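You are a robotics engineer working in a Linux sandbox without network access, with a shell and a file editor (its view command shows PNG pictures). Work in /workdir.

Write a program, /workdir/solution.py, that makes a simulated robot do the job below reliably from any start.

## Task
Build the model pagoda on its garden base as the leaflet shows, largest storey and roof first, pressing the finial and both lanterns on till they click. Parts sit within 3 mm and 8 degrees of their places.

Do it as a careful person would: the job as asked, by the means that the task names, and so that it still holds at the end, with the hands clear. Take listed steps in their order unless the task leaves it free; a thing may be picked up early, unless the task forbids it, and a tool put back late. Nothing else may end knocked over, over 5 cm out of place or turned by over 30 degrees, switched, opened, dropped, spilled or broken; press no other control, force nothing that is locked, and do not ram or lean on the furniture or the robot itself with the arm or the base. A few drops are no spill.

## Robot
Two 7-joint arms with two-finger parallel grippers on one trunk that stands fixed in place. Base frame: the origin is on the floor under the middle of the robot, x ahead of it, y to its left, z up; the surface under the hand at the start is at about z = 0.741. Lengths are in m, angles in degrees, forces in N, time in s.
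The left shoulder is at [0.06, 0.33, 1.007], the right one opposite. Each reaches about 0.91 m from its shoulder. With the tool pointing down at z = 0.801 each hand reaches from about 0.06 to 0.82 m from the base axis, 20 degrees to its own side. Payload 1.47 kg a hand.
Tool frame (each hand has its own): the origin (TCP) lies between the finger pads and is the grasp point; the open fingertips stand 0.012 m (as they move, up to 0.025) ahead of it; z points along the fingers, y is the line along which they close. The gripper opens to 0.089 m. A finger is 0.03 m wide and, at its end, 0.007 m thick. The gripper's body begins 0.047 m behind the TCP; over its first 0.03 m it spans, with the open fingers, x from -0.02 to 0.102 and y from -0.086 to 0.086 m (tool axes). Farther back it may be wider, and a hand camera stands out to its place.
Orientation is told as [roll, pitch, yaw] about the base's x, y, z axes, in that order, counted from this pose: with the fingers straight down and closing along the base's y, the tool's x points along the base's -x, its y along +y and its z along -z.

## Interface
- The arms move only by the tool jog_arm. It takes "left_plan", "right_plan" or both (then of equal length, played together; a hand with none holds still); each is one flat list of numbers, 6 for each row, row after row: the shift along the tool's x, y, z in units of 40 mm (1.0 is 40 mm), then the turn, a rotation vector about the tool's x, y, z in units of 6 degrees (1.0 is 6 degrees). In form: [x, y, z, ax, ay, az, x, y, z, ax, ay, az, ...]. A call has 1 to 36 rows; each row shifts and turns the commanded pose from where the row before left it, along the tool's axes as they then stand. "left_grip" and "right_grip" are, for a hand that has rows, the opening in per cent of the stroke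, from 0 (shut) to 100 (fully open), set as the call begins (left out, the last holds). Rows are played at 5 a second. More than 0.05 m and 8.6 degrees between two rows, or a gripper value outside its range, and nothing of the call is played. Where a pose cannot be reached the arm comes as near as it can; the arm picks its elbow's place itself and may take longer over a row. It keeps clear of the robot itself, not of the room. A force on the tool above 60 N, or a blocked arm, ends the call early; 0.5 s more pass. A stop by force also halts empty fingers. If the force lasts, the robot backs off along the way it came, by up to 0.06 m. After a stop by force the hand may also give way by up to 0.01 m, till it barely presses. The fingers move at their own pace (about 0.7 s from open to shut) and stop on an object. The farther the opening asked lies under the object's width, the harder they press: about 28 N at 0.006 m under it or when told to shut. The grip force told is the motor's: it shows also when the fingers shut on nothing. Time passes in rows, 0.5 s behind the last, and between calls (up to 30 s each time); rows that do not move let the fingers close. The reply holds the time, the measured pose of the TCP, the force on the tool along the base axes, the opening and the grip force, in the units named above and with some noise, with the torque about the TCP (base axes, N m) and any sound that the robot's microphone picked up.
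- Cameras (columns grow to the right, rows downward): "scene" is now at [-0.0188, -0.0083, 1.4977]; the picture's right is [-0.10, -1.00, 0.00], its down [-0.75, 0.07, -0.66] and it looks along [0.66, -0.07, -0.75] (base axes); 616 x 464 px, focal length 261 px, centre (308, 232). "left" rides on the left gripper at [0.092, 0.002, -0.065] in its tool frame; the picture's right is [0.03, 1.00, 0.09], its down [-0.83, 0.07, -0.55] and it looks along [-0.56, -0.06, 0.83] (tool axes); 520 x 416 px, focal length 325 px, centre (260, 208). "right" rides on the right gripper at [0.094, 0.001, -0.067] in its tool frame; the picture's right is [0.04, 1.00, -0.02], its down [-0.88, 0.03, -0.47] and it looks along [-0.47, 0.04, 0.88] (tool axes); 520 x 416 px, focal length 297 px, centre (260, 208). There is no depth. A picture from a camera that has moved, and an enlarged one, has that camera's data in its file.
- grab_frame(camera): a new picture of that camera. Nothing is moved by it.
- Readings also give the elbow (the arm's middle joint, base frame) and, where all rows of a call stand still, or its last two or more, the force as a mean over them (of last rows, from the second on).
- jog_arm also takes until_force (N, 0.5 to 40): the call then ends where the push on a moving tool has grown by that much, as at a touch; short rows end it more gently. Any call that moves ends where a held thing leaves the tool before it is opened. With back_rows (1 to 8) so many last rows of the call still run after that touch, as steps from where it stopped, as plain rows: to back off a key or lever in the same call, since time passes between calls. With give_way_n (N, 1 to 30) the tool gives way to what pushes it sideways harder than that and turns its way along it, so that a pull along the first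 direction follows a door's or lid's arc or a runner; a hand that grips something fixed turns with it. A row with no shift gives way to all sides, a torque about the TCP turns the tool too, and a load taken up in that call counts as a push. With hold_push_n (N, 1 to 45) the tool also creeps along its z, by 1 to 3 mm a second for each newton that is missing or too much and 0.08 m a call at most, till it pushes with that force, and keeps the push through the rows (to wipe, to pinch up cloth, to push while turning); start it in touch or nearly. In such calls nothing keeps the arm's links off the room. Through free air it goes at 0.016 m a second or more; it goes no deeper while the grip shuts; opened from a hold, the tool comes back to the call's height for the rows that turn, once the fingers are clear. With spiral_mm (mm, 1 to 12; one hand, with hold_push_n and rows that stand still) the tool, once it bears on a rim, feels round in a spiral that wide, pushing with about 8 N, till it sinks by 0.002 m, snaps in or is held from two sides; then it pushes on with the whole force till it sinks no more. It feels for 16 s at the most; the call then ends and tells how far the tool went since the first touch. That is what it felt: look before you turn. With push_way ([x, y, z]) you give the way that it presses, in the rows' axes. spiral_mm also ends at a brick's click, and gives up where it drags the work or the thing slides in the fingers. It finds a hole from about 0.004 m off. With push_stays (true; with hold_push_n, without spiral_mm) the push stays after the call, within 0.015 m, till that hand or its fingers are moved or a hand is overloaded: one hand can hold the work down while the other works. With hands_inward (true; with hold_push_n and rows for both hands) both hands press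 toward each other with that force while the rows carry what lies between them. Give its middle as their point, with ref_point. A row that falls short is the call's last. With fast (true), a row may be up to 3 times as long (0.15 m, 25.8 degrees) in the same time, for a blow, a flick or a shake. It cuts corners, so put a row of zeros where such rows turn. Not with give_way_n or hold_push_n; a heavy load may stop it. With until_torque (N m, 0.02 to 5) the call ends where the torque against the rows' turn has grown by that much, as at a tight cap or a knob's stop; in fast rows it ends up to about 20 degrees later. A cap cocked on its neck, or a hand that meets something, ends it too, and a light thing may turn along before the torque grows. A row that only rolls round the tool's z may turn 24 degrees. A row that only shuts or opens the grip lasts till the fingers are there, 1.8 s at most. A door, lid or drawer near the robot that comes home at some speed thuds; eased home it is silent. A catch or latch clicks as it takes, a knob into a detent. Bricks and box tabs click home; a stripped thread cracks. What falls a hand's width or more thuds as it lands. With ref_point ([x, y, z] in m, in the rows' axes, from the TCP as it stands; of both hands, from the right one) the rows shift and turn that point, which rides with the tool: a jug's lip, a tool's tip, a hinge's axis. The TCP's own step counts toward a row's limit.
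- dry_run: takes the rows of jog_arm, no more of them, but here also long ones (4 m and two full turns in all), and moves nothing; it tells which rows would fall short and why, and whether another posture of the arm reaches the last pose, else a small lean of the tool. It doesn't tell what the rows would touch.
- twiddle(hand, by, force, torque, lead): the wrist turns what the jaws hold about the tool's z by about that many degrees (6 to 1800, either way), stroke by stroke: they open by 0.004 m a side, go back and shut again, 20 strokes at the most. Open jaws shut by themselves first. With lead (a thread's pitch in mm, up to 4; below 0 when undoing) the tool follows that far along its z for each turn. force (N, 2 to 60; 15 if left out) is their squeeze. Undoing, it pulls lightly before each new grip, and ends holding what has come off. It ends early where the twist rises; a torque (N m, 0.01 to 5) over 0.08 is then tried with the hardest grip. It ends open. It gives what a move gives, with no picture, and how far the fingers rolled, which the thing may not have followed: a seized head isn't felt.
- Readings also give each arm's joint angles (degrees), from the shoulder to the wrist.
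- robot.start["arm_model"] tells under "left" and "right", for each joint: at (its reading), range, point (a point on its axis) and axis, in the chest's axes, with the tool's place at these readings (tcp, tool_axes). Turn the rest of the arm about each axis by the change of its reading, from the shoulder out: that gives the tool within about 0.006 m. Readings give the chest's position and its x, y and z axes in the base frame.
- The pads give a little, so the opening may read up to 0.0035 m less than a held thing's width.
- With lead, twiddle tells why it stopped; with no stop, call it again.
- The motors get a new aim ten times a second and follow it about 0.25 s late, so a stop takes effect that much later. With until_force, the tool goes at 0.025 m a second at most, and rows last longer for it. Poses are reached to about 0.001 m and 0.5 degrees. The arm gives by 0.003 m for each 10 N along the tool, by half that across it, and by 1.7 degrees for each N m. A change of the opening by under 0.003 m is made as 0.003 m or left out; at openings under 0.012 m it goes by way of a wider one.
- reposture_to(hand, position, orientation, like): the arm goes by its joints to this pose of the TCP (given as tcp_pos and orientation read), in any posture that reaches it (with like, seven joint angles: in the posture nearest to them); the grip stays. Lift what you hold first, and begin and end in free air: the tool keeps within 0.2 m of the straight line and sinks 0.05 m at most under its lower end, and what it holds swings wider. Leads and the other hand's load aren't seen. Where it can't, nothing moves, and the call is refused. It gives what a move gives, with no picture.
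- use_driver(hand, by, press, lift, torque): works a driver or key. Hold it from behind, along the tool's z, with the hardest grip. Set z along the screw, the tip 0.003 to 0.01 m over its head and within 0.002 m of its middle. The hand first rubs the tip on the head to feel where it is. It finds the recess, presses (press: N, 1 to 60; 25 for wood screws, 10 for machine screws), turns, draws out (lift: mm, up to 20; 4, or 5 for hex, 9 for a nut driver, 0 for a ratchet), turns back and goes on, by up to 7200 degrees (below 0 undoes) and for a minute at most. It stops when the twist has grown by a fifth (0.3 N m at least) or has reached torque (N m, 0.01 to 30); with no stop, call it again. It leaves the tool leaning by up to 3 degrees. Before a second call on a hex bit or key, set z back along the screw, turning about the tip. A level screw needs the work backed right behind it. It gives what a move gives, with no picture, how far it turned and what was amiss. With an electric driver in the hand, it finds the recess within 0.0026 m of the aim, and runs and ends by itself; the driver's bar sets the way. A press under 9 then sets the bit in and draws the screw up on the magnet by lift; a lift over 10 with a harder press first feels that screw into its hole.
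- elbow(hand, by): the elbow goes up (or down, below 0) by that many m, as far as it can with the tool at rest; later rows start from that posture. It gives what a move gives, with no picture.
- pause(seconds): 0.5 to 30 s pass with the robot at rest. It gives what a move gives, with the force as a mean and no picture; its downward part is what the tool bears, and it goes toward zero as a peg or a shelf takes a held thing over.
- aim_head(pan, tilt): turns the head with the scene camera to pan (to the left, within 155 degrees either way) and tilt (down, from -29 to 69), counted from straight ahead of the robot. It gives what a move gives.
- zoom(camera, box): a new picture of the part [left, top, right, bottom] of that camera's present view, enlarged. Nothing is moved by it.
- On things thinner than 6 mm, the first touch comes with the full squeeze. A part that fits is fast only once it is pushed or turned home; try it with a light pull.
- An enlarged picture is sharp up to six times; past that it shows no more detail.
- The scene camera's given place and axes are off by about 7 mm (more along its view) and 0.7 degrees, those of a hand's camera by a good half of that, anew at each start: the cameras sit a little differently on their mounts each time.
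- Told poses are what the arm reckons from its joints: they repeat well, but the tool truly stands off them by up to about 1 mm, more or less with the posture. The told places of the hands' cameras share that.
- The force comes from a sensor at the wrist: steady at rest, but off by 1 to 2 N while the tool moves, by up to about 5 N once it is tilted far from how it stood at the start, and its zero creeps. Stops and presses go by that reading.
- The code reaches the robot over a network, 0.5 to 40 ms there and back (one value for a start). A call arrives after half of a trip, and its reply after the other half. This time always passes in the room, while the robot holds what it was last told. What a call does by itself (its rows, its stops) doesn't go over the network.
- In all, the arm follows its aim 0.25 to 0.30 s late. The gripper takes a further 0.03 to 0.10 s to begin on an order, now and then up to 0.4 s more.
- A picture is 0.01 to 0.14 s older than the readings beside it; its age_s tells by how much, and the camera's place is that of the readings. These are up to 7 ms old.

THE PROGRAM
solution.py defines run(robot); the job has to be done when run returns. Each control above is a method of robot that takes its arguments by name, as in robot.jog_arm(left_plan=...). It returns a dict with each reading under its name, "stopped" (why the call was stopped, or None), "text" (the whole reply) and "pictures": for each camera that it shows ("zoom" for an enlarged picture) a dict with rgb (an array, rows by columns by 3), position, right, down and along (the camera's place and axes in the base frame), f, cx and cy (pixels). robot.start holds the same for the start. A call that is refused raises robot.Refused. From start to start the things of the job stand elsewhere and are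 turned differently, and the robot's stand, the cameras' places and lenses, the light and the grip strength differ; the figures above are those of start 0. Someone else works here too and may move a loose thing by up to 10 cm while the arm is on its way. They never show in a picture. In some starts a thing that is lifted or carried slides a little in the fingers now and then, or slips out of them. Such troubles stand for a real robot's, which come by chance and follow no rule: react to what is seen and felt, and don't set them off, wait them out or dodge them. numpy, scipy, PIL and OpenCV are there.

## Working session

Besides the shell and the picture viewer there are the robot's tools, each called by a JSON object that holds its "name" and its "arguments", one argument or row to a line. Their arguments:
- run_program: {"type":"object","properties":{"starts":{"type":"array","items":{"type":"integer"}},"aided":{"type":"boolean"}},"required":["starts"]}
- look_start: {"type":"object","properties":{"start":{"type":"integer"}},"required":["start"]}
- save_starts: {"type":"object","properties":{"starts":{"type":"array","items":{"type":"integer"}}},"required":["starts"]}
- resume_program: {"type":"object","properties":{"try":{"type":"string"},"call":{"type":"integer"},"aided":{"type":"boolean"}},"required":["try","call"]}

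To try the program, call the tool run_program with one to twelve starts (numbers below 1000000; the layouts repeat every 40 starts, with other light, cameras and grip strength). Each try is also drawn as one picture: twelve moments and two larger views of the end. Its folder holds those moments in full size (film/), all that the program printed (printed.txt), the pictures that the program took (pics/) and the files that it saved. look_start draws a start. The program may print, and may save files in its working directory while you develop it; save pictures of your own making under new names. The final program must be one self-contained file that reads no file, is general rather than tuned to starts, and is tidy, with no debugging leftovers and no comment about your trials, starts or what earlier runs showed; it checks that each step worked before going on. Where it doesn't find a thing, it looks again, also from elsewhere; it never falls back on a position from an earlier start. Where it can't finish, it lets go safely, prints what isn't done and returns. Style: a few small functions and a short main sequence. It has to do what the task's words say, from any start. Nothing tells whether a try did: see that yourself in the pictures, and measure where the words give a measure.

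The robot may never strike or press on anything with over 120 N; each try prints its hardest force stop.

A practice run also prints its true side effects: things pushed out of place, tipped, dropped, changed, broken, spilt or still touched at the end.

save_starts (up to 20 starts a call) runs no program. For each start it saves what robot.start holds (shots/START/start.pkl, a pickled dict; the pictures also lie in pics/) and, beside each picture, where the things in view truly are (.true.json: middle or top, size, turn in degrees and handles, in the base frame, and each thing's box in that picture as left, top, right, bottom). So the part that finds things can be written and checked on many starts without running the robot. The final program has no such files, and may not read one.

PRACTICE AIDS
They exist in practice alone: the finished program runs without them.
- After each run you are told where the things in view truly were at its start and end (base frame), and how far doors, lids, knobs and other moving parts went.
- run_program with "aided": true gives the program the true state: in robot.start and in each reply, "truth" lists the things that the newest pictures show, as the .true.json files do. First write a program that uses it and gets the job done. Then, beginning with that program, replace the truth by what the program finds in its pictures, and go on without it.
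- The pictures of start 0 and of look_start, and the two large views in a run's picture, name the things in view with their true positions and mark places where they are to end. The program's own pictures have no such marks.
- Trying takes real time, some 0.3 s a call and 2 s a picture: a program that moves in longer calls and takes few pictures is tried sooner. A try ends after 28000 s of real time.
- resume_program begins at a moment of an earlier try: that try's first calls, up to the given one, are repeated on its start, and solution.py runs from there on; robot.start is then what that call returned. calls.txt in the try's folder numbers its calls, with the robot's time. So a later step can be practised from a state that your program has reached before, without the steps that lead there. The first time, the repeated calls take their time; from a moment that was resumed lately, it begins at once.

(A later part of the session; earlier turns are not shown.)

```bash
cd /workdir && cat src/d_kinematics.py src/e_robot.py src/f_setup.py
```

```text
# ---------------------------------------------------------------- arm kinematics

def attitude(heading, tilt=0.0):
    """Tool axes with the camera's side toward the heading and the fingers leaning that way from straight down."""
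    return turn("z", heading) @ turn("y", -tilt) @ turn("x", 180)


class Kinematics:
    """Forward and inverse kinematics of one arm, for many postures at a time (degrees)."""

    def __init__(self, model, chest):
        self.axes = unit(np.array(model["axis"]) @ chest[:3, :3].T)
        self.points = apply(chest, model["point"])
        self.tool = chest @ frame(model["tcp"], Rotation.from_matrix(np.array(model["tool_axes"]).T).as_matrix())
        self.points, self.axes, self.tool = (v[0] for v in self.chain(-np.array([model["at"]])))
        self.sense = np.sign(self.axes[0, 2])
        self.low = np.maximum(np.array(model["range"])[:, 0] + 6, [-110, -70, -75, 38, -100, -86, -180])
        self.high = np.minimum(np.array(model["range"])[:, 1] - 6, [110, 110, 75, 168, 100, 125, 180])

    def chain(self, joints):
        """Places and axes of the joints, and the tool's pose."""
        pose, points, axes = np.tile(np.eye(4), (len(joints), 1, 1)), [], []
        for axis, point, angles in zip(self.axes, self.points, np.radians(joints).T):
            points.append(pose[:, :3, :3] @ point + pose[:, :3, 3])
            axes.append(pose[:, :3, :3] @ axis)
            step = np.tile(np.eye(4), (len(joints), 1, 1))
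            step[:, :3, :3] = Rotation.from_rotvec(angles[:, None] * axis).as_matrix()
            step[:, :3, 3] = point - step[:, :3, :3] @ point
            pose = pose @ step
        return np.stack(points, 1), np.stack(axes, 1), pose @ self.tool

    def easy_posture(self, poses):
        """A posture with the elbow up and the wrist untwisted that roughly suits each pose."""
        reach = poses[:, :3, 3] - 0.25 * poses[:, :3, 2] - self.points[0]
        outward = np.degrees(np.arctan2(reach[:, 1], reach[:, 0]))
        heading = np.degrees(np.arctan2(poses[:, 0, 1], -poses[:, 1, 1]))
        lean = np.degrees(np.arctan2((poses[:, :2, 2] * unit(reach[:, :2])).sum(1), -poses[:, 2, 2]))
        joints = np.tile([0.0, 25, 0, 90, 0, 65, 0], (len(poses), 1))
        joints[:, 0], joints[:, 6] = self.sense * outward, self.sense * wrap(outward - heading)
        joints[:, 5] -= lean
        return joints

    def solve(self, poses, seeds=None):
        """Postures that reach the poses, and whether each does."""
        poses = np.array(poses)
        wished = self.easy_posture(poses) if seeds is None else np.array(np.broadcast_to(seeds, (len(poses), 7)))
        joints, stiffness = np.clip(wished, self.low, self.high), np.array([0.5, 0, 1, 0, 0.6, 0, 0])
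        for pull in [3e-3] * 10 + [3e-4] * 6 + [0] * 8:
            points, axes, tool = self.chain(joints)
            turns = Rotation.from_matrix(poses[:, :3, :3] @ tool[:, :3, :3].transpose(0, 2, 1)).as_rotvec()
            miss = np.c_[poses[:, :3, 3] - tool[:, :3, 3], 0.3 * turns]
            jacobian = np.concatenate([np.cross(axes, tool[:, None, :3, 3] - points), 0.3 * axes], 2)
            normal = jacobian @ jacobian.transpose(0, 2, 1) + np.diag(pull * stiffness + pull / 3 + 2e-5)
            drive = jacobian @ miss[..., None] + (pull * stiffness * np.radians(wished - joints))[..., None]
            step = np.degrees(np.linalg.solve(normal, drive)[..., 0])
            joints = np.clip(joints + step / np.maximum(1, np.abs(step).max(1, keepdims=True) / 25),
                             self.low, self.high)
        return joints, np.linalg.norm(miss, axis=1) < 0.5 * MM

    def link_boxes(self, joints):
        """Boxes round the upper arm, the elbow and the forearm, and the tool's pose."""
        points, axes, tool = self.chain(joints)
        axes, boxes = axes * np.sign(self.axes.sum(1))[:, None], []
        for at, along, hinge, size in ((2, 2, 3, box(65, 80, (-330, 0))), (3, 4, 3, box((-130, 65), 105, 70)),
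                                       (5, 4, 5, box(50, 70, (-342, 45)))):
            pose = np.tile(np.eye(4), (len(tool), 1, 1))
            pose[:, :3] = np.stack([np.cross(axes[:, hinge], axes[:, along]), axes[:, hinge], axes[:, along],
                                    points[:, at]], 2)
            boxes.append(pose @ size)
        return np.stack(boxes, 1), tool

    def strain(self, joints):
        """How awkward postures are: near a joint's limit, or with the wrist twisted."""
        room = np.minimum(joints - self.low, self.high - joints)
        return 0.6 * np.exp(-room / 8).sum(1) + (joints[:, 4] / 130) ** 2 + (joints[:, 6] / 230) ** 2


def fingertips(width):
    """How far the fingertips stand ahead of the TCP at this opening."""
    return np.sqrt(0.055 ** 2 - (width / 2 - 0.009) ** 2) - 0.03004


def hand_boxes(width):
    """The fingers, gripper, camera and wrist in the tool frame."""
    y, tip = width / 2 / MM, fingertips(width) / MM
    finger = [(15.5, y, y + 7.2, tip - 41, tip), (8.5, y + 7, y + 13.5, tip - 41, tip - 6),
              (15, y + 1, y + 19, tip - 54, tip - 39), (12, y + 13, y + 34, -48, tip - 48),
              (13, y + 28, min(88, y + 50), -75, tip - 57)]
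    body = [box(24, 54, (-75, -45)), box(33, 55, (-115, -72)), box(46, 52, (-295, -112)),
            box((-62, -30), 24, (-124, -79)), box((72, 115), 19, (-104, -61)), box((30, 80), 9, (-132, -86))]
    return np.array([box(x, (side * a, side * b), (c, d)) for x, a, b, c, d in finger for side in (-1, 1)] + body)
# ---------------------------------------------------------------- the robot

def camera_pose(picture):
    axes = np.c_[picture["right"], picture["down"], picture["along"]]
    return frame(picture["position"], Rotation.from_matrix(axes).as_matrix())


class Rig:
    """The robot with its latest readings, and the things known to be round it."""

    def __init__(self, robot):
        self.robot, self.readings, self.moved, self.clicked = robot, dict(robot.start), 0.0, False
        self.base = self.mat = self.holder = None
        self.things, self.parts, self.built = [], [], []
        self.arms = [Arm(self, hand) for hand in HANDS]
        self.head = Camera(self, "scene")

    def call(self, control, **arguments):
        try:
            reply = getattr(self.robot, control)(**arguments)
        except self.robot.Refused as refusal:
            raise Trouble(f"{control} was refused: {refusal}") from None
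        self.readings.update(reply)
        self.clicked |= "click" in reply["text"]
        if control == "reposture_to":
            self.moved = reply["t"]
        for arm in self.arms:
            if arm.load:
                arm.load.pose = arm.pose @ arm.hold
        return reply

    def loose(self):
        return [part for part in self.parts if part.pose is not None and part not in self.built]

    def standing(self):
        return [self.base, self.holder, *self.built, *self.loose()]

    def obstacles(self, without=()):
        boxes = [thing.pose @ thing.boxes for thing in self.things if thing.pose is not None and thing not in without]
        return np.concatenate(boxes if self.built or self.loose() else boxes + [self.base.pose @ unexplored()])


class Camera:
    def __init__(self, rig, name):
        self.rig, self.name, self.correction = rig, name, np.eye(4)
        self.green, self.grey_by_green = np.array([60, 100, 85]), np.array([2.0, 1.3, 1.45])
        self.first = rig.readings["pictures"][name]
        self.size = np.array(np.shape(self.first["rgb"])[1::-1])

    def view(self, picture):
        covers = box_faces(np.concatenate([arm.boxes() for arm in self.rig.arms]))
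        return View(np.asarray(picture["rgb"], np.uint8), camera_pose(picture) @ self.correction, picture["f"],
                    np.array([picture["cx"], picture["cy"]]) - 0.5, self.green * self.grey_by_green, covers)

    def enlarged(self, whole, corner, size):
        """An enlarged picture, with its colours brought into line with the whole view's."""
        left, top, right, bottom = (int(v) for v in np.round(np.r_[corner, corner + size]))
        picture = self.rig.call("zoom", camera=self.name, box=[left, top, right, bottom])["pictures"]["zoom"]
        gain = (whole.rgb[top:bottom, left:right].mean((0, 1)) + 1) / (np.mean(picture["rgb"], (0, 1)) + 1)
        return {**picture, "rgb": np.minimum(picture["rgb"] * gain, 255)}

    def whole(self):
        if self.rig.readings["t"] < self.rig.moved + 0.4:
            self.rig.call("pause", seconds=0.5)
        picture = self.rig.call("grab_frame", camera=self.name)["pictures"][self.name]
        rgb = np.asarray(picture["rgb"])[::4, ::4]
        if greenish(rgb).mean() > 0.03:
            self.green = np.median(rgb[greenish(rgb)], 0) + 1
        return self.view(picture)

    def doubled(self):
        """The whole view, put together from four enlarged quarters."""
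        whole, half = self.whole(), self.size / 2
        rows = [[self.enlarged(whole, half * (u, v), half) for u in (0, 1)] for v in (0, 1)]
        return self.view({**rows[0][0], "rgb": np.vstack([np.hstack([p["rgb"] for p in row]) for row in rows])})

    def close_up(self, whole, point, radius):
        """An enlarged view of what the present whole view shows within a radius of the point."""
        size = self.size * np.clip(2.2 * radius / whole.pixel_size(point) / self.size[1], 1 / 6, 1)
        return self.view(self.enlarged(whole, np.clip(whole.project(point) - size / 2, 0, self.size - size), size))


class Arm:
    def __init__(self, rig, hand):
        self.rig, self.hand, self.camera = rig, hand, Camera(rig, hand)
        chest = frame(rig.readings["chest position"], np.array(rig.readings["chest axes"]).T)
        self.kinematics = Kinematics(rig.readings["arm_model"][hand], chest)
        self.side = np.sign(self.kinematics.points[0, 1])
        self.home = frame(self.kinematics.points[0] + (0.3, 0.07 * self.side, 0.1)) @ attitude(0)
        self.home_posture = self.kinematics.solve([self.home])[0][0]
        self.mount = inverse(self.pose) @ camera_pose(self.camera.first)
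        self.aim, self.load, self.hold = self.pose, None, None

    def reading(self, name):
        return np.array(self.rig.readings[f"{self.hand}_{name}"])

    @property
    def pose(self):
        axes = Rotation.from_euler("xyz", self.reading("orientation"), degrees=True).as_matrix()
        return frame(self.reading("tcp_pos"), axes) @ turn("y", 180)

    @property
    def other(self):
        return next(arm for arm in self.rig.arms if arm is not self)

    def outward(self, point):
        return bearing(point - self.kinematics.points[0])

    def carried_boxes(self):
        boxes = hand_boxes(self.reading("width"))
        return np.concatenate([boxes, self.hold @ self.load.boxes]) if self.load else boxes

    def boxes(self):
        links = self.kinematics.link_boxes([self.reading("joint angles")])[0][0]
        return np.concatenate([links, self.pose @ hand_boxes(self.reading("width"))])

    def gaps(self, postures, keep_off=()):
        """For each posture, the gap between each obstacle and the arm with its load; and the tool's pose."""
        links, tools = self.kinematics.link_boxes(postures)
        moving = np.concatenate([links, tools[:, None] @ self.carried_boxes()], 1)
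        return np.c_[clearances(moving, self.rig.obstacles([self.load])),
                     clearances(moving, np.array([*self.other.boxes(), *keep_off]), 40 * MM) - 20 * MM], tools

    def effort(self, poses, fixed):
        """How awkward it is to reach each pose, with the other arm at home; infinite if it cannot be done."""
        postures, reached = self.kinematics.solve(poses)
        links, tools = self.kinematics.link_boxes(postures)
        parked = self.other.kinematics.link_boxes([self.other.home_posture])[0][0]
        reached &= clearances(links, fixed).min(1) > 15 * MM
        reached &= clearances(np.concatenate([links, tools[:, None] @ hand_boxes(0)[-4:]], 1),
                              np.concatenate([parked, self.other.home @ hand_boxes(OPEN)]), 0.05).min(1) > 0.04
        return np.where(reached, self.kinematics.strain(postures), np.inf)

    def route(self, goal, posture):
        """Poses and postures by which the joints can go to the goal without coming near anything."""
        nodes = [(self.pose, self.reading("joint angles")), (goal, posture)]
        for pose, seed in nodes[:2]:
            exits = [shift(-back, 0, up) @ pose for back in (0, 0.1, 0.2) for up in (0.04, 0.1, 0.2, 0.3)]
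            exits += [shift(0, aside, 0.1) @ pose for aside in (-0.12, 0.12)]
            nodes += [node[:2] for node in zip(exits, *self.kinematics.solve(exits, seed)) if node[2]]
        nodes.append((self.home, self.home_posture))
        end_gaps, ends = self.gaps([nodes[0][1], posture])

        def length(a, b):
            return apart(nodes[a][0], nodes[b][0])[0] + 0.003 * np.abs(nodes[a][1] - nodes[b][1]).max()

        def free(a, b):
            gaps, tools = self.gaps(np.linspace(nodes[a][1], nodes[b][1], 2 + int(length(a, b) / 0.012)))
            away = np.linalg.norm(tools[:, None, :2, 3] - ends[:, :2, 3], axis=2)[..., None]
            return (gaps >= np.minimum(15 * MM, (end_gaps - 1.5 * MM + 0.1 * away).min(1))).all()

        queue, left = [(0.0, 0.0, [0])], set(range(len(nodes)))
        while queue:
            _, cost, path = heapq.heappop(queue)
            if path[-1] in left and (len(path) == 1 or free(*path[-2:])):
                if path[-1] == 1:
                    return [nodes[k] for k in path[1:]]
                left.remove(path[-1])
                for k in left:
                    onward = cost + length(path[-1], k) + 0.05
                    heapq.heappush(queue, (onward + length(k, 1), onward, path + [k]))
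        raise Trouble(f"the {self.hand} arm finds no free way")

    def travel(self, goal):
        """Goes to a pose through free air."""
        postures, reached = self.kinematics.solve([goal])
        if not reached[0]:
            raise Trouble(f"the {self.hand} arm cannot reach there")
        if np.any(np.greater(apart(self.pose, goal), (2 * MM, 1))):
            for pose, posture in self.route(goal, postures[0]):
                self.reposture(pose, posture)

    def reposture(self, pose, posture):
        """Goes by the joints; if the robot refuses that, the tool is led along the same path."""
        angles = Rotation.from_matrix((pose @ turn("y", 180))[:3, :3]).as_euler("xyz", degrees=True)
        try:
            stopped = self.rig.call("reposture_to", hand=self.hand, position=pose[:3, 3].tolist(),
                                    orientation=angles.tolist(), like=posture.tolist())["stopped"]
            self.note_aim(pose, stopped)
        except Trouble:
            DBG('refused', self.hand, pose, posture)
            now = self.reading("joint angles")
            path = list(self.kinematics.chain(np.linspace(now, posture, 3 + int(np.abs(posture - now).max() / 2.5)))[2])
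            stopped = self.follow(path[1:-1] + [pose, pose])
        if np.any(np.greater(apart(self.pose, pose), (5 * MM, 2))):
            raise Trouble(f"the {self.hand} arm stopped on its way: {stopped}")

    def note_aim(self, goal, stopped):
        """Keeps track of the commanded pose, from which the next rows count."""
        self.aim = self.pose if stopped or apart(goal, self.pose)[0] > 2 * MM else blend(goal, self.pose, 0.4)

    def follow(self, poses, **options):
        """Leads the tool through these poses, one a row; tells why it was stopped, if it was."""
        for k in range(0, len(poses), 36):
            stretch = poses[k:k + 36]
            rows = np.array([untwist(inverse(a) @ b) for a, b in zip([self.aim] + stretch, stretch)])
            options[f"{self.hand}_plan"] = (rows / np.repeat([40 * MM, np.radians(6)], 3)).ravel().tolist()
            stopped = self.rig.call("jog_arm", **options)["stopped"]
            self.note_aim(stretch[-1], stopped)
            if stopped:
                return stopped
        return None

    def slide(self, goal, step=20 * MM, rest=0, **options):
        """Goes straight to a pose in rows of this length, then rests for some rows."""
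        distance, degrees = apart(self.aim, goal)
        count = int(np.ceil(max(distance / step, degrees / 4, 1)))
        return self.follow([blend(self.aim, goal, min(1, (k + 1) / count)) for k in range(count + rest)], **options)

    def grip(self, width):
        self.slide(self.aim, rest=1, **{f"{self.hand}_grip": float(np.clip(width / OPEN * 100, 0, 100))})

    def looking_at(self, point, tool, distance, below=0.0):
        """The pose with these tool axes from which the camera sees the point so far below its picture's middle."""
        return frame(point - apply(tool @ self.mount @ turn("x", -below), UP * distance)) @ tool

    def within_reach(self, poses, keep_off=()):
        """Those of the poses that the arm can take up with room to spare."""
        postures, reached = self.kinematics.solve(poses)
        roomy = (self.gaps(postures, keep_off)[0].min(1) >= 15 * MM) & (self.kinematics.strain(postures) < 0.7)
        return [pose for pose, good in zip(poses, reached & roomy) if good]
# ---------------------------------------------------------------- finding the work and truing the cameras

DESK_HEIGHT = 0.748
MAT_MIDDLE = -40.5


def plan_view(view, pose, x, y, step):
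    """The view's colours on a grid in the x-y plane of a pose, with the grid's points."""
    grid = np.stack(np.meshgrid(np.arange(*x, step), np.arange(*y, step), [0.0], indexing="ij"), -1)[:, :, 0]
    points = apply(pose, grid)
    pixels = view.project(points)
    return sample(cv2.blur(view.rgb, (3, 3)), pixels) * view.inside(pixels)[..., None], points


def mat_guess(view):
    """The greenest oblong of the mat's size at desk height, and the share of it that is green."""
    best = (0.0, None)
    for yaw in range(-20, 21):
        level = shift(0.55, 0, DESK_HEIGHT) @ turn("z", yaw)
        rgb, points = plan_view(view, level, (-0.4, 0.45), (-0.8, 0.8), 5 * MM)
        share = cv2.blur(cv2.blur(np.float32(greenish(rgb)), (163, 45)), (9, 5))
        if share.max() > best[0]:
            best = (share.max(), frame(points.reshape(-1, 3)[share.argmax()], level[:3, :3]))
    return best


def balance(camera, view, base):
    """Notes how the plinth's grey compares with the mat's green, as the camera's measure of colour."""
    spots = [(x, y, 24.8) for x in (-20, -15, -10, 10, 15, 20) for y in range(-20, 21, 5)]
    grey = np.median(sample(view.rgb, view.project(apply(base.pose, np.array(spots) * base.mm))), 0)
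    camera.grey_by_green = grey / camera.green


def spot_base(base, view, reach, yaws):
    """Where one view shows the garden base near its present pose, and how surely."""
    sight, results = base.centre() - view.pose[:3, 3], []
    for farther in np.arange(-0.12, 0.13, 0.02):
        poses = [frame(sight * farther) @ about(base, turn("z", yaw)) for yaw in yaws]
        results.append(match(base, [view], poses, ball(reach, 1.5 * MM), 1.5 * MM))
    best = []
    for _, pose in sorted(results, key=first)[-3:]:
        found = base.at(pose)
        fit([(found, pose, (10, 10, 10, 0.5, 0.5, 3))], [view], reaches=(3, 2, 2, 1.5, 1, 1))
        best.append((certainty(found, [view]), found.pose))
    return max(best, key=first)


def find_base(rig):
    """The garden base as the head camera sees it."""
    base = Thing("garden base", garden_base())
    for pan in (0, 25, -25):
        rig.call("aim_head", pan=pan, tilt=49)
        whole = rig.head.whole()
        share, mat = mat_guess(whole)
        if share > 0.3:
            base.pose = mat @ shift(-MAT_MIDDLE * MM)
            view = rig.head.close_up(whole, base.centre(), 0.17)
            score, pose = spot_base(base, view, 0.06, range(-6, 7, 2))
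            if score > 0.25:
                balance(rig.head, view, base.at(pose))
                base.pose = frame(view.on_level(view.project(pose[:3, 3]), DESK_HEIGHT)) @ turn("z", bearing(pose[:3, 0]))
                return base, (rig.head, view, pose)
    raise Trouble("the garden base is not to be seen")


def views_of_base(arm, base):
    """Close-ups of the base from five unlike attitudes, each with the pose at which it shows the base."""
    centre, looks, used = base.centre(), [], [arm.pose]
    poses = [arm.looking_at(centre, attitude(arm.outward(centre) + heading, tilt) @ turn("z", roll), distance)
             for distance in (0.21, 0.25, 0.29) for heading in (0, -40, 40) for tilt in (0, 20, 40, 60)
             for roll in (0, -40, 40, -80, 80)]
    poses = arm.within_reach(poses)
    while poses and len(looks) < 5 and len(used) < 8:
        used.append(max(poses, key=lambda pose: round(min(apart(pose, old)[1] for old in used))))
        arm.travel(used[-1])
        view = arm.camera.close_up(arm.camera.whole(), centre, 0.09)
        score, pose = spot_base(base, view, 0.04, (-2, 0, 2))
        DBG('base', arm.hand, used[-1], arm.reading("joint angles"), score, pose)
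        if score > 0.25:
            base = base.at(pose)
            balance(arm.camera, view, base)
            looks.append((arm.camera, view, pose))
    if len(looks) < 4:
        raise Trouble(f"the {arm.hand} camera does not see the garden base well")
    return looks


def calibrate(base, looks):
    """Finds how the cameras truly sit, together with the base's pose and the kit's scale."""
    cameras = list(dict.fromkeys(camera for camera, _, _ in looks))
    eyes, start = [view.pose for _, view, _ in looks], level(looks[-1][2])
    spreads = np.r_[0.05, [0.03] * 3, 0.001, 0.001, 0.05, ([0.005] * 3 + [0.01] * 3) * len(cameras),
                    ([0.0005] * 3 + [0.001] * 3) * len(looks)]

    def arrange(x):
        base.pose = start @ twist(x[1:7])
        for k, camera in enumerate(cameras):
            camera.correction = twist(x[7 + 6 * k:])
        for (camera, view, _), eye, offset in zip(looks, eyes, x[-6 * len(looks):].reshape(-1, 6)):
            view.pose = eye @ camera.correction @ twist(offset)
            view.pose[:3, 3] = base.pose[:3, 3] + (view.pose[:3, 3] - base.pose[:3, 3]) / (1 + x[0])

    x, sightings = np.zeros(len(spreads)), []
    for _, view, pose in looks:
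        base.pose = pose
        sightings.append(Sighting(view, base, (), 0.7 * MM))
    for tolerance in (100, 10, 1):
        x = adjust(arrange, x, spreads, sightings, tolerance)
    for reach in (2.0, 1.5, 1.0, 0.7, 0.5):
        sightings = [Sighting(view, base, (), reach * MM) for _, view, _ in looks]
        x = adjust(arrange, x, spreads, sightings)
    DBG('calib', 1 + x[0], base.pose, x[7:25] * 1000, np.abs(x[25:].reshape(-1, 6)).max(0) * 1000, [s.clear.mean() for s in sightings], [np.median(np.abs(s.misses())) for s in sightings])
    if min(sighting.clear.mean() for sighting in sightings) < 0.3:
        raise Trouble("the cameras do not agree on the garden base")
    return 1 + x[0]


def furnish(rig, pose, scale):
    """Notes the garden base, what stands round it, and its parts, whose places are not known yet."""
    rig.base = Thing("garden base", garden_base(), scale, pose)
    rig.mat = Thing("mat", cutting_mat(), scale, pose @ shift(MAT_MIDDLE * scale * MM))
    rig.holder = Thing("holder", holder(), scale, pose @ shift(36.3 * scale * MM, -387.8 * scale * MM))
    rig.parts = [Thing(name, shape, scale) for name, shape in kit().items()]
    rig.things = [Thing("desk", surroundings(), 1.0, pose), rig.mat, rig.holder, rig.base, *rig.parts]


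def get_ready(rig):
    """Raises both hands, finds the garden base and trues the cameras on it."""
    for arm in rig.arms:
        arm.slide(shift(z=max(0, arm.home[2, 3] - arm.pose[2, 3])) @ arm.pose, 30 * MM)
    for arm in rig.arms:
        arm.reposture(arm.home, arm.home_posture)
    base, *looks = find_base(rig)
    furnish(rig, base.pose, 1.0)
    for arm in rig.arms:
        looks += views_of_base(arm, base)
        arm.travel(arm.home)
    scale = calibrate(base, looks)
    furnish(rig, base.pose, scale)
```

```bash
cd /workdir && cat src/g_survey.py src/h_look.py src/i_plan.py
```

```text
# ---------------------------------------------------------------- finding the parts

FAINT, SURE = 0.26, 0.42      # scores of a match


def on_mat(mat, points, margin=5 * MM):
    return (np.abs(apply(inverse(mat.pose), points))[..., :2] < mat.mesh.high[:2] - margin).all(-1)


def hint(rig, part, views, tried):
    """The spot over which the part's colour stands out most, leaving out what is known or was tried."""
    total, seen, step = 0, 0, 2 * MM
    for view in map(copy.copy, views):
        view.rgb = view.rgb.copy()
        for thing in rig.standing():
            cv2.fillConvexPoly(view.rgb, cv2.convexHull(np.int32(view.project(thing.points()).clip(-9999, 9999))), 0)
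        rgb, points = plan_view(view, rig.base.pose @ shift(z=4 * MM), (-0.205, 0.1), (-0.64, 0.64), step)
        shown, tints = rgb.any(2), hues(view, rgb)[..., :2]
        desk = np.median(np.r_[tints[5:22][shown[5:22]], [(0.25, -0.27)]], 0)
        unlike_desk = 1 - np.exp(-((tints - desk) ** 2).sum(2) / 0.2 ** 2)
        total, seen = total + likeness(view, rgb, [part.shape.colour])[..., 0] * unlike_desk * shown, seen + shown
    spread = 0.3 * min(part.radius, 0.05) / step
    near, along = (cv2.GaussianBlur(total / (seen + 0.5), (0, 0), k * spread, sigmaY=spread) for k in (1, 5))
    contrast = near - 0.9 * along
    for spot in tried:
        contrast[np.linalg.norm((points - spot)[..., :2], axis=2) < 0.8 * part.radius] = 0
    return points.reshape(-1, 3)[contrast.argmax()] - UP * 4 * MM


def resting(part, spot, yaw, lean):
    """The pose of a part that rests with its centre over a spot."""
    pose = turn("z", yaw) @ turn("y", lean) @ frame(-part.middle)
    return frame(spot - UP * apply(pose, part.mesh.points)[:, 2].min()) @ pose


def settle(rig, part, views, spreads=(3, 3, 3, 6, 6, 6), without=(), pivot=None):
    """Fits a part to the views and tells how well they bear it out."""
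    others = [thing for thing in rig.things if thing not in without]
    pivot = frame(part.centre()) if pivot is None else pivot
    return certainty(part, fit([(part, pivot, spreads)], views, others, (3, 3, 2, 1.5, 1, 0.7)), others)


def guess(rig, part, views, spot, without=()):
    """The score and the pose at which the views best show a part resting near a spot."""
    size, shape = min(part.radius / 22, 3 * MM), part.shape
    others, flat = [thing for thing in rig.things if thing not in without], ball(0.85 * part.radius, size)
    offsets = np.concatenate([flat] + [flat[~on_mat(rig.mat, spot + flat)] - UP * drop * MM for drop in (3.5, 7)])
    rough, fine = [], []
    for lean in shape.leans:
        span = 360 if lean else 1 if shape.period == ROUND else shape.period
        for yaws in np.array_split(np.arange(0, span, 200 * size / part.radius), max(1, span // 90)):
            rough.append(match(part, views, [resting(part, spot, yaw, lean) for yaw in yaws], offsets, size, others))
    for rival in (part.at(pose) for score, pose in rough if score > 0.8 * max(rough, key=first)[0]):
        spreads = (3, 3, 0.5, 0.2, 0.2, 6) if on_mat(rig.mat, rival.centre()) else (3, 3, 2, 5, 5, 6)
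        fine.append((settle(rig, rival, views, spreads, without), rival.pose))
    return max(fine, key=first)


def guess_upright_pillar(rig, part, views):
    """The score and the pose at which the views best show both edges of the pillar's shaft, standing up."""
    feet = rig.holder.pose[:3, 3] + ball(0.14, 1.5 * MM)
    points, total, count = feet[:, None] + np.linspace(40, 190, 10)[:, None] * UP * part.mm, 0, 4
    for view in views:
        table = cv2.dilate(edge_strengths(view.tones), np.ones((3, 3)))
        run = view.project(points + UP * MM) - view.project(points)
        way = np.round(np.arctan2(run[..., 0], -run[..., 1]) / np.pi * WAYS).astype(int) % WAYS
        aside = unit(np.cross(UP, points - view.pose[:3, 3])) * part.mesh.high[0]
        pixels = np.round(view.project([points + aside, points - aside])).astype(int)
        inside, (u, v) = view.inside(pixels).all(0), np.moveaxis(pixels.clip(0, view.size - 1), -1, 0)
        total, count = total + (np.sqrt(table[v, u, way].prod(0)) * inside).sum(1), count + inside.sum(1)
    foot = feet[(total / count).argmax()]
    found = part.at(frame(foot - UP * 7 * MM * (not on_mat(rig.mat, foot, 0))))
    return settle(rig, found, views, (2, 2, 1, 0.5, 0.5, 1)), found.pose


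def allot(finds):
    """Gives each part its likeliest pose, without putting two in one place; tells the scores."""
    scores = {}
    for score, pose, part in sorted(finds, key=first, reverse=True):
        if part not in scores:
            part.pose = None
            if score > FAINT and all(np.linalg.norm(apply(pose, part.middle) - other.centre())
                                     > 0.35 * (part.radius + other.radius) for other in scores):
                part.pose, scores[part] = pose, score
    return list(scores.values())


def search(rig, parts, views):
    """Looks for these parts in the views, colour by colour."""
    for colour, long in (("slate", 0), ("orange", 0), ("stone", 0), ("gold", 1), ("gold", 0)):
        wanted, tried = [part for part in parts if (part.shape.colour, part.long) == (colour, long)], []
        finds = [(*guess_upright_pillar(rig, part, views), part) for part in wanted if long]
        DBG('  pillar', *finds[0][:2]) if finds else 0
        while sum(score > (FAINT if long else SURE) for score in allot(finds)) < len(wanted) > len(tried) - 6:
            tried.append(hint(rig, wanted[-1], views, tried))
            finds += [(*guess(rig, part, views, tried[-1], wanted), part) for part in wanted]
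            DBG('  seek', tried[-1] * 1000, *[(f[2].name, f[1]) for f in [max(finds[-len(wanted):], key=first)]], [f[0] for f in finds[-len(wanted):]])


def overview(arm, spots):
    """Views from high above spots of this arm's half of the mat."""
    mat, views = arm.rig.mat, []
    arm.other.travel(arm.other.home)
    for x, y in spots:
        spot = apply(mat.pose, (x, y * arm.side, 0))
        poses = [arm.looking_at(spot, attitude(bearing(mat.pose[:3, 0]), tilt), distance, -5)
                 for distance in (0.38, 0.42, 0.46, 0.5) for tilt in (40, 50)]
        for pose in arm.within_reach(poses)[:1]:
            arm.travel(pose)
            arm.grip(OPEN)
            views.append(arm.camera.doubled())
    return views


def survey(rig):
    """Looks for the parts whose place is not known, and again from elsewhere while any is missing."""
    views = []
    for spots in (((0, 0.17), (0, 0.37)), ((-0.08, 0.07), (-0.07, 0.28)), ((0.04, 0.24), (0.02, 0.5))):
        if missing := [part for part in rig.parts if part.pose is None]:
            views += [view for arm in rig.arms for view in overview(arm, spots)]
            search(rig, missing, views)
            SNAP('survey', views[-4:], rig.parts, rig)
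            DBG('survey', [part.name for part in missing], 'missing', [part.name for part in missing if part.pose is None])
# ---------------------------------------------------------------- looking closely

def vantage(arm, points, subjects, across=(), keep_off=()):
    """Takes the hand to where its camera sees the points clearly: from above, or across other lines of sight."""
    centre = (points.min(0) + points.max(0)) / 2
    poses = [arm.looking_at(centre, attitude(arm.outward(centre) + heading, tilt) @ turn("z", roll), distance, -8)
             for distance in (0.17, 0.23, 0.3) for heading in range(-60, 61, 30) for tilt in range(0, 101, 20)
             for roll in (0, -60, 60)]
    screens = box_faces(np.concatenate([arm.other.boxes()] + [thing.pose @ thing.boxes for thing in arm.rig.standing()
                                                              if thing not in subjects]))

    def worth(pose):
        eye = pose @ arm.mount
        sight, seen = centre - eye[:3, 3], apply(inverse(eye), points[::1 + len(points) // 60])
        clear = first_hit(apply(inverse(eye), screens), seen / seen[:, 2:])[0] > seen[:, 2] - 8 * MM
        slant = min([min(np.sin(np.radians(angle(sight, line))), 0.94) for line in across] or [-unit(sight)[2] ** 3])
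        return (clear.mean() + 0.02) * slant / (np.linalg.norm(sight) + 0.15 + 0.0004 * apart(pose, arm.pose)[1])

    for pose in sorted(arm.within_reach(poses, keep_off), key=worth, reverse=True)[:3]:
        with contextlib.suppress(Trouble):
            return arm.travel(pose)
    raise Trouble(f"the {arm.hand} camera cannot get a view of the {subjects[0].name}")


def share_in_view(rig, thing, view):
    points = thing.points()
    return (view.inside(view.project(points)) & seen_from(view, points, covers_of(view, thing, rig.things), 5 * MM)).mean()


def check_neighbours(rig, part, views):
    """Forgets the place of any loose part near this one that the views should show there but do not."""
    for other in rig.loose():
        if other is not part and np.linalg.norm((other.centre() - part.centre())[:2]) < 0.17:
            showing = [view for view in views if share_in_view(rig, other, view) > 0.8]
            if showing and (score := settle(rig, other.at(other.pose), showing, (2, 2, 1, 1, 1, 4))) < 0.8 * FAINT:
                DBG('gone', other.name, score)
                SNAP('gone', showing, [other], rig)
                other.pose = None


def track(rig, part, views, pivot, spreads):
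    """Fits a part that may have slid or swung a little about a pivot's y; tells how well the views bear it out."""
    size, sway = min(part.radius / 25, 1.2 * MM), min(4, 0.25 / part.radius)
    poses = [pivot @ turn("y", k * sway) @ inverse(pivot) @ part.pose for k in sorted(range(-5, 6), key=abs)]
    offsets = ball(12 * size, size, spreads[1] * MM)[:, (0, 2, 1)] @ pivot[:3, :3].T
    rival = part.at(match(part, views, poses, offsets, size, rig.things)[1])
    scores = [settle(rig, thing, views, spreads, pivot=pivot) for thing in (part, rival)]
    if scores[1] > scores[0] + 0.04:
        DBG('  jumped', scores)
        part.pose = rival.pose
    return max(scores)


def inspect(rig, part):
    """Finds just how a loose part lies, from two close views."""
    arm = min(rig.arms, key=lambda arm: np.linalg.norm(arm.home[:3, 3] - part.centre()))
    arm.other.travel(arm.other.home)
    wholes, views, (focus, radius), across = [], [], part.handle(), [part.pose[:3, 2]] * int(part.long)
    for _ in range(2):
        vantage(arm, part.points()[np.linalg.norm(part.points() - focus, axis=1) < radius + MM], [part], across)
        wholes.append(arm.camera.whole())
        views.append(arm.camera.close_up(wholes[-1], focus, radius + 15 * MM))
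        across.append(focus - views[-1].pose[:3, 3])
    if part.long:
        score = track(rig, part, views + wholes, frame(focus), (2, 2, 3, 1, 1, 1))
    else:
        rivals = [part, part.at(guess(rig, part, views, np.r_[focus[:2], rig.mat.pose[2, 3]])[1])]
        score, part.pose = max(((settle(rig, rival, views), rival.pose) for rival in rivals), key=first)
    axis = part.pose[:3, 2]
    if part.shape.period == ROUND:
        part.pose = frame(part.pose[:3, 3]) @ turn("z", bearing(axis)) @ turn("y", angle(axis, UP))
    DBG('inspect', part.name, score, part.pose)
    SNAP('inspect', views, [part], rig)
    check_neighbours(rig, part, wholes)
    if score < FAINT:
        part.pose = None
# ---------------------------------------------------------------- where parts go and how to hold them

HOVER = 25 * MM


@dataclass
class Place:
    """Where a part is to go."""
    support: Thing
    offset: np.ndarray      # the part's pose in the support's frame
    entry: float = 0.0      # how far above that it first meets anything
    guide: Thing = None     # what it meets there, if not the support
    clicks: bool = False
    drop: float = 0.0       # how far above its seat it is let go

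    def pose(self, height=0.0):
        pose = shift(z=height) @ level(self.support.pose) @ self.offset
        if self.guide:
            pose[:2, 3] += (self.guide.top() - pose[:3, 3])[:2] * np.clip(height / self.entry, 0, 1)
        return pose


def places(rig):
    """The place of each part in the model."""
    base, mm = rig.base, rig.base.mm
    left, right, steps, *tower, pole, cap, spire, tip = rig.parts
    return {left: Place(base, shift(-81.6 * mm, 48.2 * mm, 13.4 * mm), 4.5 * mm, clicks=True),
            right: Place(base, shift(-81.6 * mm, -48.2 * mm, 13.4 * mm), 4.5 * mm, clicks=True),
            steps: Place(base, shift(-47.6 * mm, 0, 10.1 * mm), 14.8 * mm),
            **{part: Place(below, shift(z=below.shape.seat * mm), below.shape.entry * mm)
               for below, part in zip([base] + tower, tower)},
            pole: Place(base, shift(z=13.4 * mm), 200 * mm, tower[-2]),
            cap: Place(tower[-1], shift(z=tower[-1].shape.seat * mm), 57.6 * mm, pole, drop=3 * mm),
            spire: Place(cap, shift(z=cap.shape.seat * mm), 46.1 * mm, pole),
            tip: Place(spire, shift(z=spire.shape.seat * mm), 7.7 * mm, pole, clicks=True)}


class Grips:
    """The ways to hold a part: tool poses in its frame, by turn about its axis and by kind of grip."""

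    def __init__(self, part):
        self.part, self.turns, kinds = part, np.arange(0, 360, min(part.shape.period, 180)), []
        for group, (band, pitch) in enumerate(itertools.product(part.shape.bands, range(-120, 121, 10))):
            width, length, low, high = np.array(band[:4]) * part.mm
            spots = np.stack(np.meshgrid(np.linspace(-0.47, 0.47, 15) * length, 0,
                                         np.linspace(-0.47, 0.47, 15) * (high - low)), -1).reshape(-1, 3)
            side, _, ahead = apply(inverse(attitude(0, pitch)), spots).T
            middle, area = (band[4:] or [np.eye(4)])[0] @ shift(z=(low + high) / 2), length * (high - low)
            for aside, depth in itertools.product(np.arange(-12, 13, 4) * MM, np.r_[-8:0:2, 0:6, 6:19:2] * MM):
                pinched = (np.abs(side - aside) < 14.5 * MM) & (ahead < depth - 1.3 * MM)
                firmness = pinched.mean() * area / min(area, 30 * MM * min(length, 12 * MM))
                if firmness > 0.1:
                    weakness = 0.5 / min(firmness, 1) + abs(spots[pinched, 0].mean()) / 0.01 + abs(aside) / 0.05
                    tool = middle @ attitude(0, pitch) @ shift(aside, 0, depth - fingertips(width))
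                    kinds.append((tool, width, weakness, group))
        tools, self.widths, self.weakness, groups = map(np.array, zip(*kinds))
        self.tools = np.array([turn("z", degrees) @ tools for degrees in self.turns])
        _, self.leaders, self.groups = np.unique(groups, return_index=True, return_inverse=True)

    def costs(self, rig, pose, rise, without=()):
        """How ill each arm, turn and kind of grip suits the part at this pose and up to so far above it."""
        tools, fixed = pose @ self.tools, rig.obstacles([self.part, *without])
        leaders = tools[:, self.leaders].reshape(-1, 4, 4)
        costs = np.array([(arm.effort(leaders, fixed) + arm.effort(shift(z=rise) @ leaders, fixed)) / 2
                          for arm in rig.arms]).reshape(2, len(tools), -1)[..., self.groups]
        for k, width in itertools.product(range(len(tools)), set(self.widths)):
            chosen = np.flatnonzero(np.isfinite(costs[:, k]).any(0) & (self.widths == width))
            costs[:, k, chosen] += crowding(tools[k, chosen], width, 2.5 * MM, fixed)
            own = clearances(tools[k, chosen, None] @ hand_boxes(width + 4 * MM), pose @ self.part.boxes, MM)
            costs[:, k, chosen[own.min(1) < 0.3 * MM]] = np.inf
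        return costs


def crowding(tools, width, gap, fixed):
    """How near the hand comes to obstacles, with the fingers on a part or opened by a gap on each side."""
    hand = np.concatenate([hand_boxes(width + 2 * gap), hand_boxes(width)[:2]])
    gaps = clearances(tools[:, None] @ hand, fixed, 10 * MM)
    return np.where(gaps.min(1) < 0.3 * MM, np.inf, 1.5 * ((1 - gaps / (10 * MM)) ** 4).sum(1))


@dataclass
class Move:
    """A part's way from where it lies to a place."""
    cost: float
    part: Thing
    arm: Arm
    tool: np.ndarray        # in the part's frame
    width: float
    place: Place


def best_move(rig, grips, taking, leaving, place):
    """The cheapest grip that serves for both taking and leaving a part."""
    turns = grips.turns - grips.turns[:, None]
    unlike = np.where(turns % grips.part.shape.period, np.inf, 0)[..., None]
    costs = taking[:, :, None] + leaving[:, None] + unlike + grips.weakness
    arm, take, leave, kind = np.unravel_index(costs.argmin(), costs.shape)
    return Move(costs.min(), grips.part, rig.arms[arm], grips.tools[take, kind], grips.widths[kind],
                replace(place, offset=place.offset @ turn("z", turns[take, leave])))


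def free_places(rig, part):
    """Places on the mat where a part has room to rest, in the ways that it can."""
    spots = np.stack(np.meshgrid(np.arange(-0.08, 0.081, 0.02), np.arange(-0.34, 0.341, 0.02), 0), -1).reshape(-1, 3)
    posts = np.array([rig.mat.pose @ frame(spot) @ box(1, 1, (5, 100)) for spot in spots])[:, None]
    room = clearances(posts, rig.obstacles(rig.things[:2]), 0.09).min(1) - 0.03 * np.abs(spots[:, 1])
    for _ in range(3):
        spot = spots[room.argmax()]
        if room.max() > part.radius:
            for lean in part.shape.leans:
                for yaw in (0, 180) if lean or part.shape.period == 360 else (0,):
                    yield Place(rig.mat, resting(part, spot, yaw, lean))
        room[np.linalg.norm(spots - spot, axis=1) < 0.08] = -1


def plan(rig, part, place):
    """The next move toward getting a part to its place: straight there, by way of a better grip, or making room."""
    grips = Grips(part)
    taking, leaving = grips.costs(rig, part.pose, 2 * HOVER), grips.costs(rig, place.pose(place.drop), place.entry + HOVER)
    moves = [best_move(rig, grips, taking, leaving, place)]
    DBG('  plan', part.name, moves[0].cost, (taking + grips.weakness).min((1, 2)), (leaving + grips.weakness).min((1, 2)))
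    if moves[0].cost > 4 and np.isfinite(taking).any() and not part.long:
        for stop in free_places(rig, part):
            resting_there = grips.costs(rig, stop.pose(), 2 * HOVER)
            moves.append(best_move(rig, grips, taking, resting_there, stop))
            moves[-1].cost += best_move(rig, grips, resting_there, leaving, place).cost
            DBG('  via', stop.pose(), moves[-1].cost)
    if min(move.cost for move in moves) > 7:
        for other in rig.loose():
            if other is not part and not other.long and np.linalg.norm(other.centre() - part.centre()) < 0.1:
                freed = best_move(rig, grips, grips.costs(rig, part.pose, 2 * HOVER, [other]), leaving, place)
                if freed.cost < 5:
                    moves += [replace(move, cost=move.cost + freed.cost) for move in moves_aside(rig, other)]
                    DBG('  aside', other.name, moves[-1].cost)
    move = min(moves, key=lambda move: move.cost)
    if np.isinf(move.cost):
        raise Trouble(f"there is no room to grip the {part.name}")
    return move


def moves_aside(rig, part):
    grips = Grips(part)
    taking = grips.costs(rig, part.pose, 2 * HOVER)
    return [best_move(rig, grips, taking, grips.costs(rig, stop.pose(), 2 * HOVER), stop)
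            for stop in free_places(rig, part) if angle(stop.offset[:3, 2], UP) < angle(part.pose[:3, 2], UP) + 45]
```

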